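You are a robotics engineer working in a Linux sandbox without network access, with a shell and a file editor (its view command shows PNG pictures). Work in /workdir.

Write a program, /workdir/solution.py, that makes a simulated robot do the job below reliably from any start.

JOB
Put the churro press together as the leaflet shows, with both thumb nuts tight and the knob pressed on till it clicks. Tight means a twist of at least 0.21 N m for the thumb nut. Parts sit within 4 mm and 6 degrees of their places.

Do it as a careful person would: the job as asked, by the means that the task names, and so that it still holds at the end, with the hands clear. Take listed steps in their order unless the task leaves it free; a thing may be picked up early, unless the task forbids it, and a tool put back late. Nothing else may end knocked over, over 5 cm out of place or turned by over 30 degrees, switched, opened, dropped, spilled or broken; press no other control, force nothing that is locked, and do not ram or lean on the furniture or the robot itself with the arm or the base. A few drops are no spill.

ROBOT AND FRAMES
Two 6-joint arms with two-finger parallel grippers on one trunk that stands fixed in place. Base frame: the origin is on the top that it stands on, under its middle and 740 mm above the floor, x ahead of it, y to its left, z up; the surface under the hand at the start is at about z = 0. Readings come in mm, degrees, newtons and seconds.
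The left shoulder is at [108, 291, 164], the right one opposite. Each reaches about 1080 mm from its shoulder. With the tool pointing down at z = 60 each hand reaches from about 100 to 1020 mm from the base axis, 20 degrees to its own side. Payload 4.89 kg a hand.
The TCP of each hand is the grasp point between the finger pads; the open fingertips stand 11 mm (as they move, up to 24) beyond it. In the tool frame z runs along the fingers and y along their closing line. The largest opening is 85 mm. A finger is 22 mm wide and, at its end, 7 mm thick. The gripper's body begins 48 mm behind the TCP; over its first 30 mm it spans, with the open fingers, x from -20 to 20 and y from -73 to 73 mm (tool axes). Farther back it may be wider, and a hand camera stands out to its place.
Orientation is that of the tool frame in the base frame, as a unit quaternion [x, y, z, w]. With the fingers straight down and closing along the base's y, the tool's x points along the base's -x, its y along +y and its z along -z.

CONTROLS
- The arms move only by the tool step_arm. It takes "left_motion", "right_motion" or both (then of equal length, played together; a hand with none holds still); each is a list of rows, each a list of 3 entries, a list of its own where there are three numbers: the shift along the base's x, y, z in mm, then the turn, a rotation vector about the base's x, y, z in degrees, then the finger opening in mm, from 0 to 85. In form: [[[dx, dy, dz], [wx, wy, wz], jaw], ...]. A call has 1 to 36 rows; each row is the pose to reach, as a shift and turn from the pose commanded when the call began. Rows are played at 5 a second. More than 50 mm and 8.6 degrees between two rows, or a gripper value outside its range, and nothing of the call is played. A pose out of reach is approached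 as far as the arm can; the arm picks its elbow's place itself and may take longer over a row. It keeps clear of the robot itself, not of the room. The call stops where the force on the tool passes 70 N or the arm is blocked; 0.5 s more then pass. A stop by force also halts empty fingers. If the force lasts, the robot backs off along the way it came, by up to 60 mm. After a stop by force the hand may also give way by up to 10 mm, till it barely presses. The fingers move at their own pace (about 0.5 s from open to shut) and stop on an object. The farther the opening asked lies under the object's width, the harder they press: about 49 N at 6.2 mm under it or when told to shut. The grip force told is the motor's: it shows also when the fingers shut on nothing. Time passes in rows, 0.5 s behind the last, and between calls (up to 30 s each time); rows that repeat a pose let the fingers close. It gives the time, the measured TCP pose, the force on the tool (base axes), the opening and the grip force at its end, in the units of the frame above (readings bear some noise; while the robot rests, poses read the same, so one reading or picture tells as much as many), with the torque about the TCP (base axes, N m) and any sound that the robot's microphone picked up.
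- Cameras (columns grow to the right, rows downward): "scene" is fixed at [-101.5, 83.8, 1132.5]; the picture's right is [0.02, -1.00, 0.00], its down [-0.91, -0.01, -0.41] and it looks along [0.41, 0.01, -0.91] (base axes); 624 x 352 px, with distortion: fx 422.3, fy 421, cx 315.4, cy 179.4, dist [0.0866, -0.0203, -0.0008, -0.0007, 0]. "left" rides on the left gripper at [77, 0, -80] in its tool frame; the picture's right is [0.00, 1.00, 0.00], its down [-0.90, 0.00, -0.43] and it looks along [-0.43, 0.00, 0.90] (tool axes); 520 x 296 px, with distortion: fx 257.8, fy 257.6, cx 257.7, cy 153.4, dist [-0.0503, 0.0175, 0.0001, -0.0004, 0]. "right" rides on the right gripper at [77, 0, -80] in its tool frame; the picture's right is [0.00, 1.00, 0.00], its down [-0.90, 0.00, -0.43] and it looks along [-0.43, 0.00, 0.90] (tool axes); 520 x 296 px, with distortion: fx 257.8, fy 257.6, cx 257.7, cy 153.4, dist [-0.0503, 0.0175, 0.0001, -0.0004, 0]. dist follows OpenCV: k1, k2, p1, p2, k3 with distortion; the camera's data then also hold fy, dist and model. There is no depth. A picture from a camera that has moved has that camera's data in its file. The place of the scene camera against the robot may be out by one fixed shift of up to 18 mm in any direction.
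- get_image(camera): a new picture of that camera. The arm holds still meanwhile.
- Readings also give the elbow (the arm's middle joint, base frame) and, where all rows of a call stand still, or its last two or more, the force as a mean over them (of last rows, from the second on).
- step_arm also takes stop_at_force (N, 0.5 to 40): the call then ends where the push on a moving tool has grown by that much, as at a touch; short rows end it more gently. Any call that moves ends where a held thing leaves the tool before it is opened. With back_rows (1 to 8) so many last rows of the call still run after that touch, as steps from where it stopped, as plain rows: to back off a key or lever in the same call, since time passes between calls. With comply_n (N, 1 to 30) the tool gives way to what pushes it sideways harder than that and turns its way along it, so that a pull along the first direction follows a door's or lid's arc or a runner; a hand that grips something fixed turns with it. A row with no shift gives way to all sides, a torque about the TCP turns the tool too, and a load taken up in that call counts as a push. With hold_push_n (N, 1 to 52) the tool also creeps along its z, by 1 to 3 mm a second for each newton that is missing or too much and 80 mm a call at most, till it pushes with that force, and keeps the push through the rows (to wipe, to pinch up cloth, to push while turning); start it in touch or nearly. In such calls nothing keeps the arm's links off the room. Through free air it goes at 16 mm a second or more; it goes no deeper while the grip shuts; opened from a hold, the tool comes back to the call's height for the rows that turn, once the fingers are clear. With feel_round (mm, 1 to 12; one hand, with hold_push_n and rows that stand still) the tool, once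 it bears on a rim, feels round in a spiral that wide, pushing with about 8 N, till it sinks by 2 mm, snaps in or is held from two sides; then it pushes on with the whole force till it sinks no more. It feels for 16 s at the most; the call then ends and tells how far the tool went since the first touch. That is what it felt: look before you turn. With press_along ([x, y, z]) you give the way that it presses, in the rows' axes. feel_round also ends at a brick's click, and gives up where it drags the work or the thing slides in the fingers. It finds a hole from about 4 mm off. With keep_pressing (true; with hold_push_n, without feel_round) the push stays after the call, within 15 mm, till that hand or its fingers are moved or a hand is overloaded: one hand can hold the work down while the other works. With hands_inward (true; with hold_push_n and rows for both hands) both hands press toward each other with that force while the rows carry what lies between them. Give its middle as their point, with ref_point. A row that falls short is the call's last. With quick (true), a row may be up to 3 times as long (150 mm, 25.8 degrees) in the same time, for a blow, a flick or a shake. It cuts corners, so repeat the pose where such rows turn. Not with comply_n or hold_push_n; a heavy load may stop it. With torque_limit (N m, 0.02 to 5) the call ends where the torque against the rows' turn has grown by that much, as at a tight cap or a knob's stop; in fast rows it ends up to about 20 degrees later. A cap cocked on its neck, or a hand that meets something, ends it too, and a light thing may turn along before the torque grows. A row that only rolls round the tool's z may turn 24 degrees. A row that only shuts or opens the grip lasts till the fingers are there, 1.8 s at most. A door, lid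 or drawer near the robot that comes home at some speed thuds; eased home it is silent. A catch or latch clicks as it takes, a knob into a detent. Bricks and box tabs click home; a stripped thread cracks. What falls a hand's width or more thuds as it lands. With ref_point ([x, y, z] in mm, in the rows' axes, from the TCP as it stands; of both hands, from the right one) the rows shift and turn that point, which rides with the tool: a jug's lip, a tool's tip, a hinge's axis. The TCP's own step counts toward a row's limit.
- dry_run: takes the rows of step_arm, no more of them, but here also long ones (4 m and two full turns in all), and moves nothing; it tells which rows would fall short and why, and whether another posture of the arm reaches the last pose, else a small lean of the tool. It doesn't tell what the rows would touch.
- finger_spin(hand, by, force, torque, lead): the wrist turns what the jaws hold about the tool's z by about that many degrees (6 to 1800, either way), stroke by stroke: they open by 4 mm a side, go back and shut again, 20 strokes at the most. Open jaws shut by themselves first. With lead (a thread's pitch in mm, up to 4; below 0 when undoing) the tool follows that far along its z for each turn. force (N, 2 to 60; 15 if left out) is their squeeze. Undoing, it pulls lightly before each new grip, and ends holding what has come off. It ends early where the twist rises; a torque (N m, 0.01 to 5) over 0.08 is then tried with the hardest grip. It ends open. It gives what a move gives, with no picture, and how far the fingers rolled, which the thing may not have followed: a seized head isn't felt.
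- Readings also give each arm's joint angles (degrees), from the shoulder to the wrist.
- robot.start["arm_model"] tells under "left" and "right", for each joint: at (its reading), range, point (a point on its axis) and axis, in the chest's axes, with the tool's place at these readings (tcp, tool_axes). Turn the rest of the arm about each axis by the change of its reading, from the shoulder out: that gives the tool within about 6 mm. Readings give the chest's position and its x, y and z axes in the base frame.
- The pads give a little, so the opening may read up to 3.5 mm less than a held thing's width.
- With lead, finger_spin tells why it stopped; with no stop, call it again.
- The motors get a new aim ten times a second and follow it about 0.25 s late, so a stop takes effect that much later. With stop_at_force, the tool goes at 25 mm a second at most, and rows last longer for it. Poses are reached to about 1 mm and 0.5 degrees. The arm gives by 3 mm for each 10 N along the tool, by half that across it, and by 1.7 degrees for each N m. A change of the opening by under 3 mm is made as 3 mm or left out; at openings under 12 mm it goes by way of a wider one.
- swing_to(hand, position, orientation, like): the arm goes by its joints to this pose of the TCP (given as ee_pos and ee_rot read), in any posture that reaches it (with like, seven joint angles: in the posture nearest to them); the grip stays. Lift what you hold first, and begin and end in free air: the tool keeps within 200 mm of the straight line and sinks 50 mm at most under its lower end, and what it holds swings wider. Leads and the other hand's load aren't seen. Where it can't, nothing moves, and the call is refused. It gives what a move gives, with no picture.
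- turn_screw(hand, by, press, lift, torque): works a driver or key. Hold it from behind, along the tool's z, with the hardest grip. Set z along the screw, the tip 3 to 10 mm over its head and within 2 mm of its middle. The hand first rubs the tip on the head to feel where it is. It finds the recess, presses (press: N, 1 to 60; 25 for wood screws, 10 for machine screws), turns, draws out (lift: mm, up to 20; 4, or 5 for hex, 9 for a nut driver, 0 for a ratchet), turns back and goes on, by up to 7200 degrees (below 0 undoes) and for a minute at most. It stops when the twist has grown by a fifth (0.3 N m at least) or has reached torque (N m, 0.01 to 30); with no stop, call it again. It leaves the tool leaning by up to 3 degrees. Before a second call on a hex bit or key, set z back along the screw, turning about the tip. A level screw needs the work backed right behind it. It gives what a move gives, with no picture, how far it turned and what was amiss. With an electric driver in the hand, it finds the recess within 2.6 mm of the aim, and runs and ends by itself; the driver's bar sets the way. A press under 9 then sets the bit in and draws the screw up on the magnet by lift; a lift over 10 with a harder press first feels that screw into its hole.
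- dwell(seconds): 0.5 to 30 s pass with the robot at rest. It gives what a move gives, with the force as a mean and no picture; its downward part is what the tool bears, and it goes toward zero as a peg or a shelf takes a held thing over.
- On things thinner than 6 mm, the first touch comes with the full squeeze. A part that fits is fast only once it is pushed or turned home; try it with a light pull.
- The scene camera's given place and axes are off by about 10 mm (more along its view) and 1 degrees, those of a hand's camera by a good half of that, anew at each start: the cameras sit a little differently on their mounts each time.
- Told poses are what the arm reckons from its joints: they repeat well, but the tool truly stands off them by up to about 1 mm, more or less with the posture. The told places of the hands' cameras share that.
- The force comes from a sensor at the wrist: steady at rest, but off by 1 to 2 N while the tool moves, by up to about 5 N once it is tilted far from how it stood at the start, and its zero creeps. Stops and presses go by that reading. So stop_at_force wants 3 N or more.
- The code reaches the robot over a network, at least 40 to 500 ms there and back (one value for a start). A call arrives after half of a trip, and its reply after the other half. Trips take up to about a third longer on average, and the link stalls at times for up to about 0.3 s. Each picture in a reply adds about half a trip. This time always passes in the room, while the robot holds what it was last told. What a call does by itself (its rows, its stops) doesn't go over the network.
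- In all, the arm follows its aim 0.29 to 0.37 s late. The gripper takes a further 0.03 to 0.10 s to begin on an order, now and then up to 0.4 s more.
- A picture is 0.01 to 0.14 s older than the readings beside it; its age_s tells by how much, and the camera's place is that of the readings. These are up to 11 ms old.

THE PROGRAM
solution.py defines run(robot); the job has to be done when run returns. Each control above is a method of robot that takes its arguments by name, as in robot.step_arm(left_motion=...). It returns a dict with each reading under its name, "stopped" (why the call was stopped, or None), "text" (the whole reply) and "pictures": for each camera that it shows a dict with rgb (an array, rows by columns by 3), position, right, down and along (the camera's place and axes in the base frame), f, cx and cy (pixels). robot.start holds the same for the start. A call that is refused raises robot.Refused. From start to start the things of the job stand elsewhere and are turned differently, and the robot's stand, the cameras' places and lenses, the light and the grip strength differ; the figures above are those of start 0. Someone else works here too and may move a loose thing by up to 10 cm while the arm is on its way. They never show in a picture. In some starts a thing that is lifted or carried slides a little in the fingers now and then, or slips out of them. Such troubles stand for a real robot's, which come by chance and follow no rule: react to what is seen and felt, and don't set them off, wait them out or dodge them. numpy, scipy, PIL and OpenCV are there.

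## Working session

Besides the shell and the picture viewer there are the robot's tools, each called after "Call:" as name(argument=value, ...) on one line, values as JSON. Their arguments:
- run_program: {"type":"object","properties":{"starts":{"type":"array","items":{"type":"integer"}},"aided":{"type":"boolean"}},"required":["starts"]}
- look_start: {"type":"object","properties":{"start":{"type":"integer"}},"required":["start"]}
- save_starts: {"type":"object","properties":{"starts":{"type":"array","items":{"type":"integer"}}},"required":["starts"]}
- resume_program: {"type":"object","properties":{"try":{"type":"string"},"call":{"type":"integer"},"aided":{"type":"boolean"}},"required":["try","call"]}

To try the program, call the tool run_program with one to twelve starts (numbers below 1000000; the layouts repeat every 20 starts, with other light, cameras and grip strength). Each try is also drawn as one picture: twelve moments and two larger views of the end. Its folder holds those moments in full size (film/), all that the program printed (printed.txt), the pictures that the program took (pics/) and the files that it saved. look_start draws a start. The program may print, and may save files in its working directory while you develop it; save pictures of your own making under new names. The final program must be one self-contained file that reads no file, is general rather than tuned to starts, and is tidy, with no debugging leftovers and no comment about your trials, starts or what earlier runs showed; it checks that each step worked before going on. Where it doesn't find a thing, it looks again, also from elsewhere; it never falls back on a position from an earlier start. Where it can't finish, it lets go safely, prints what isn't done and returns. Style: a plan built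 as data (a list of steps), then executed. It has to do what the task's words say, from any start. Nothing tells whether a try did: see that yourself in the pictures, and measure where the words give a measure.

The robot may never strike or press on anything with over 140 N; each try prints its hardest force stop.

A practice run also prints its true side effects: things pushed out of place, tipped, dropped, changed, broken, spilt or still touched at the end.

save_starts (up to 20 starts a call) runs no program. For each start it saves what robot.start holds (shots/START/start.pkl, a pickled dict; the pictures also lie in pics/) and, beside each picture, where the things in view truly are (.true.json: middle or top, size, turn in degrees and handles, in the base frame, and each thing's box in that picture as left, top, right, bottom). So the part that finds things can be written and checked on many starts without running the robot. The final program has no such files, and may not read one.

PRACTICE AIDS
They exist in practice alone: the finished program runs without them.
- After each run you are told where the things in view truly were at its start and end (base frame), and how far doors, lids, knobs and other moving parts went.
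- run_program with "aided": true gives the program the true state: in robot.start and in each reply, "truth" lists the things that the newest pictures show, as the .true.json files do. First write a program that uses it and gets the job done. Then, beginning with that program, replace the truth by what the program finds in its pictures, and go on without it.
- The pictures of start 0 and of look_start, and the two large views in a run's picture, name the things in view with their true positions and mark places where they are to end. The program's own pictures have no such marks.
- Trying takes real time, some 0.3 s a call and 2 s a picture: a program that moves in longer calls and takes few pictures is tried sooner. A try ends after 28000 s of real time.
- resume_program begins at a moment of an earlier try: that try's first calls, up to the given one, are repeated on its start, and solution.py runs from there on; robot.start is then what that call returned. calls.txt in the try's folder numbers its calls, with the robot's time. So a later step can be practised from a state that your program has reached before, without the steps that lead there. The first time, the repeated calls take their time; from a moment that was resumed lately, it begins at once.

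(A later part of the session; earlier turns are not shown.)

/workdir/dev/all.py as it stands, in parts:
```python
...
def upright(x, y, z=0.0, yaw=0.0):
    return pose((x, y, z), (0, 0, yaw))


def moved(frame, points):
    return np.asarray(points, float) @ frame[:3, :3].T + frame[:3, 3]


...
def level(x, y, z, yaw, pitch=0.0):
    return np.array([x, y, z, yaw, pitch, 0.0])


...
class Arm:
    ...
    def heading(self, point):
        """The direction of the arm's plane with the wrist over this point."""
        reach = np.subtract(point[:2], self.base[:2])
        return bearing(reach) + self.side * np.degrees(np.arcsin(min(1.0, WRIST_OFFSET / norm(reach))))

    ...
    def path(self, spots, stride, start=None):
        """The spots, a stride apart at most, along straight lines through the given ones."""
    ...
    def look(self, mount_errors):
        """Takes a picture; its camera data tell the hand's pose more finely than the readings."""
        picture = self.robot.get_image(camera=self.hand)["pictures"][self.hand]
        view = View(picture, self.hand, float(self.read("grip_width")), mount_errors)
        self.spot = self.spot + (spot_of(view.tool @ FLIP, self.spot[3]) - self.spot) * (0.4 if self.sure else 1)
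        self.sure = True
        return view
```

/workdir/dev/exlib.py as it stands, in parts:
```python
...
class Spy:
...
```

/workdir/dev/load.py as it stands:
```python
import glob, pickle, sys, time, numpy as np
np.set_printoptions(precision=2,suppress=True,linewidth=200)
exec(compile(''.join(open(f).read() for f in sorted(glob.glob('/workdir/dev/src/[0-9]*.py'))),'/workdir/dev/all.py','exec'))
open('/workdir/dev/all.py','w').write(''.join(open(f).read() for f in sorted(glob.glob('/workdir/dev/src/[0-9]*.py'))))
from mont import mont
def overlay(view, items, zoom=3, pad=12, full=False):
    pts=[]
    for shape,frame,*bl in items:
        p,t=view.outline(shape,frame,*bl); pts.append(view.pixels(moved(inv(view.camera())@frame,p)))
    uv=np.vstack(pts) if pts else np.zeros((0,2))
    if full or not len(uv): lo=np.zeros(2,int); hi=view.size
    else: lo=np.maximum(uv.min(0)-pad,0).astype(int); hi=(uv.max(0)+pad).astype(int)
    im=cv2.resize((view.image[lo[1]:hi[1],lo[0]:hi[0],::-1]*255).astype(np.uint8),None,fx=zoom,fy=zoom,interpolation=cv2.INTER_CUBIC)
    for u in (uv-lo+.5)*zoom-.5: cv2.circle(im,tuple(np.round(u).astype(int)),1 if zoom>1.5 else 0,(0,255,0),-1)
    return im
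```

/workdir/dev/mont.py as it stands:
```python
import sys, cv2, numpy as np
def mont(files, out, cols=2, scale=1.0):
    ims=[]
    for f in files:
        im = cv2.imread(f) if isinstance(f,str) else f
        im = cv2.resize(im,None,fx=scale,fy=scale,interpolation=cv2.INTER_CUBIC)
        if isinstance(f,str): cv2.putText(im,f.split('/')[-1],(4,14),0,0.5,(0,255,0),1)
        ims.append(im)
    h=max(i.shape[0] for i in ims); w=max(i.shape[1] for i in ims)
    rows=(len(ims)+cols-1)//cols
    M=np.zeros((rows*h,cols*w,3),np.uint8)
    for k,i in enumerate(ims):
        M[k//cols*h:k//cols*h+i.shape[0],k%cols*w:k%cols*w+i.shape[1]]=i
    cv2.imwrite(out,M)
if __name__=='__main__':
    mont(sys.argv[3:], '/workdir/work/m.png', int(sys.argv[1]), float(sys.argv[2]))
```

```bash
cd /workdir; cut -c1-260 runs/018_start0/printed.txt | sed 's/step_arm r//' | tail -n 50; python dev/mont.py 3 1 runs/018_start0/pics/*_right.png
```

```text
  433.0   [104.1, -46.9, 330.6] F [0.3, -0.1, 0.1] T [0.04, 0.03, -0.02] w 62.4 0.0  
  435.1   [104.0, -46.6, 104.7] F [0.5, -0.2, 0.2] T [0.02, 0.06, 0.0] w 62.0 0.0  
FIT plunger knob [104.99 -46.9  134.29] [104.0, -47.0, 17.0] 132.0 (np.float64(0.6910375116498072), 61)
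  436.4   [104.6, -47.1, 66.8] F [0.1, 0.2, 0.7] T [-0.02, 0.01, 0.0] w 62.4 0.0  
FIT plunger knob [105.16 -46.6  135.69] [104.0, -47.0, 17.0] 132.0 (np.float64(0.6857528396039844), 81)
  437.8   [104.9, -46.2, 66.2] F [0.0, -0.2, 0.4] T [0.03, 0.01, -0.02] w 62.0 0.1  
  439.8  {'stop_at_force': 5.0} [105.2, -46.1, 37.2] F [-0.4, -0.2, 0.5] T [0.04, -0.06, 0.02] w 62.0 0.0  
  441.8   [105.2, -46.1, 37.6] F [0.2, 0.2, 0.6] T [0.02, 0.01, -0.01] w 38.0 45.5  
  443.5   [104.9, -46.4, 67.0] F [0.0, -0.5, -0.7] T [0.05, -0.01, -0.01] w 38.0 44.9  
  446.1   [105.0, -46.7, 317.9] F [0.2, 0.2, -0.2] T [-0.03, 0.01, -0.02] w 38.0 45.1  
  450.9   [261.0, 49.5, 307.4] F [-0.5, -0.4, -0.1] T [0.04, -0.1, -0.01] w 38.0 44.8  
  452.6  {'stop_at_force': 5.0} [260.8, 49.1, 291.5] F [0.1, 0.4, 0.3] T [-0.07, 0.03, -0.01] w 38.0 45.8  
HELD [ 0.36  0.    0.42  0.21  3.48 -0.01] (np.float64(0.6011789093717219), 65)
STAND [ 0.13  0.16  0.14 -0.02] (np.float64(0.6350208369909868), 178)
AIM [260.32  49.46 291.13   0.01   3.48  -0.21] [-0.57  0.12 -0.16  0.01  3.53 -0.27]
  454.0   [260.4, 49.8, 291.0] F [-0.1, -0.2, 0.0] T [0.01, -0.04, -0.01] w 38.0 45.2  
[([260.0, 49.0, 162.0], -80.0, 0, [79.0, 244.0]), ([261.0, 50.0, 270.0], -18.0, 4, [252.0, 289.0])]
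  460.0  {'stop_at_force': 5.0} [259.7, 49.2, 269.7] F [0.1, 0.1, 1.0] T [-0.02, 0.06, 0.0] w 38.0 45.4 stopped in row 25 (right hand): the force on the tool changed by as much as was asked; the commanded 
bottom at 232.573774698053 37.12622530194699
[([261.0, 49.0, 162.0], -81.0, 0, [79.0, 244.0]), ([260.0, 50.0, 249.0], -18.0, 3, [231.0, 268.0])]
  461.4   [259.7, 49.2, 269.6] F [-0.2, 0.2, 2.6] T [-0.04, 0.09, 0.0] w 38.0 44.9  
   cmd 231.112310337672 meas 232.47377469805303
  462.4   [260.1, 49.7, 269.3] F [-1.2, 0.1, 6.5] T [-0.05, 0.1, -0.01] w 38.0 45.4  
   cmd 229.612310337672 meas 232.17377469805302
  463.4   [260.2, 49.9, 269.3] F [-0.9, -1.0, 8.6] T [-0.07, 0.14, -0.01] w 38.0 45.7  
   cmd 228.112310337672 meas 232.17377469805302
  464.5   [260.3, 49.9, 269.0] F [-0.7, -1.7, 10.9] T [-0.15, 0.13, 0.0] w 38.0 45.5  
   cmd 231.873774698053 meas 231.873774698053
  465.5   [260.4, 50.0, 269.0] F [-0.8, -1.9, 13.8] T [-0.18, 0.11, 0.0] w 38.0 45.4  
   cmd 230.373774698053 meas 231.873774698053
  466.5   [260.6, 49.8, 268.9] F [-1.5, -1.9, 18.5] T [-0.17, 0.1, 0.01] w 38.0 45.5  
   cmd 228.873774698053 meas 231.773774698053
  467.5   [260.6, 50.0, 268.8] F [-1.6, -2.6, 21.0] T [-0.16, 0.08, 0.01] w 38.0 46.5  
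   cmd 227.373774698053 meas 231.67377469805302
  468.5   [260.4, 50.0, 268.7] F [-1.2, -2.2, 25.2] T [-0.21, 0.08, 0.0] w 38.0 46.2  
   cmd 231.573774698053 meas 231.573774698053
  469.5   [260.6, 49.7, 268.6] F [-2.0, -2.1, 27.8] T [-0.1, 0.07, 0.01] w 38.0 45.6  
   cmd 230.073774698053 meas 231.47377469805303
  470.5   [260.6, 50.1, 267.6] F [-2.2, -2.6, 30.5] T [-0.2, 0.09, -0.01] w 38.0 45.9  {'heard': 'snap'}
   cmd 228.573774698053 meas 230.47377469805303
  471.5   [260.4, 50.4, 267.6] F [-1.6, -3.1, 32.3] T [-0.19, 0.09, -0.03] w 38.0 45.7  
   cmd 227.073774698053 meas 230.47377469805303
  472.5   [260.5, 50.4, 267.5] F [-1.7, -3.2, 36.6] T [-0.24, 0.05, -0.02] w 38.0 46.0  
   cmd 225.573774698053 meas 230.373774698053
  473.5   [260.8, 50.5, 267.4] F [-3.3, -2.9, 38.8] T [-0.16, 0.03, -0.01] w 38.0 46.4  
   cmd 230.273774698053 meas 230.273774698053
  474.6   [260.4, 50.5, 267.2] F [-1.8, -3.1, 41.0] T [-0.12, 0.05, 0.0] w 38.0 45.9  
   cmd 228.773774698053 meas 230.073774698053
[([261.0, 50.0, 162.0], -80.0, 0, [79.0, 244.0]), ([261.0, 51.0, 247.0], -18.0, 0, [230.0, 264.0])]
  475.9   [260.4, 50.5, 267.2] F [-1.8, -2.9, 40.8] T [-0.14, 0.01, -0.02] w 38.0 45.6  
```

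```bash
cd /workdir; cat > solution.py <<'E'
import sys; sys.path.insert(0, '/workdir/dev')
from exlib import *
def run(robot):
  robot=Spy(robot); L,R=Arm(robot,'left'),Arm(robot,'right')
  try:
    robot.get_image(camera='scene')
    H={}
    for a in (L,R):
        h=H[a]=a.heading(a.spot); a.go(level(*a.spot[:2],440,a.spot[3]))
    for reach,turns in ((460,(-150,-75,0,75,150)),(260,(150,75,0,-75,-150))):
      for a in (L,R):
        h=H[a]; p=moved(upright(*a.base,h),(reach,-a.side*134,0))
        for t in turns:
            robot.tag=(reach,t); a.go(level(p[0],p[1],440,h+t)); a.look(E)
  finally:
    pickle.dump(robot.shots,open('shots.pkl','wb')); pickle.dump(robot.start,open('start.pkl','wb'))
E
```

```text
(no output)
```

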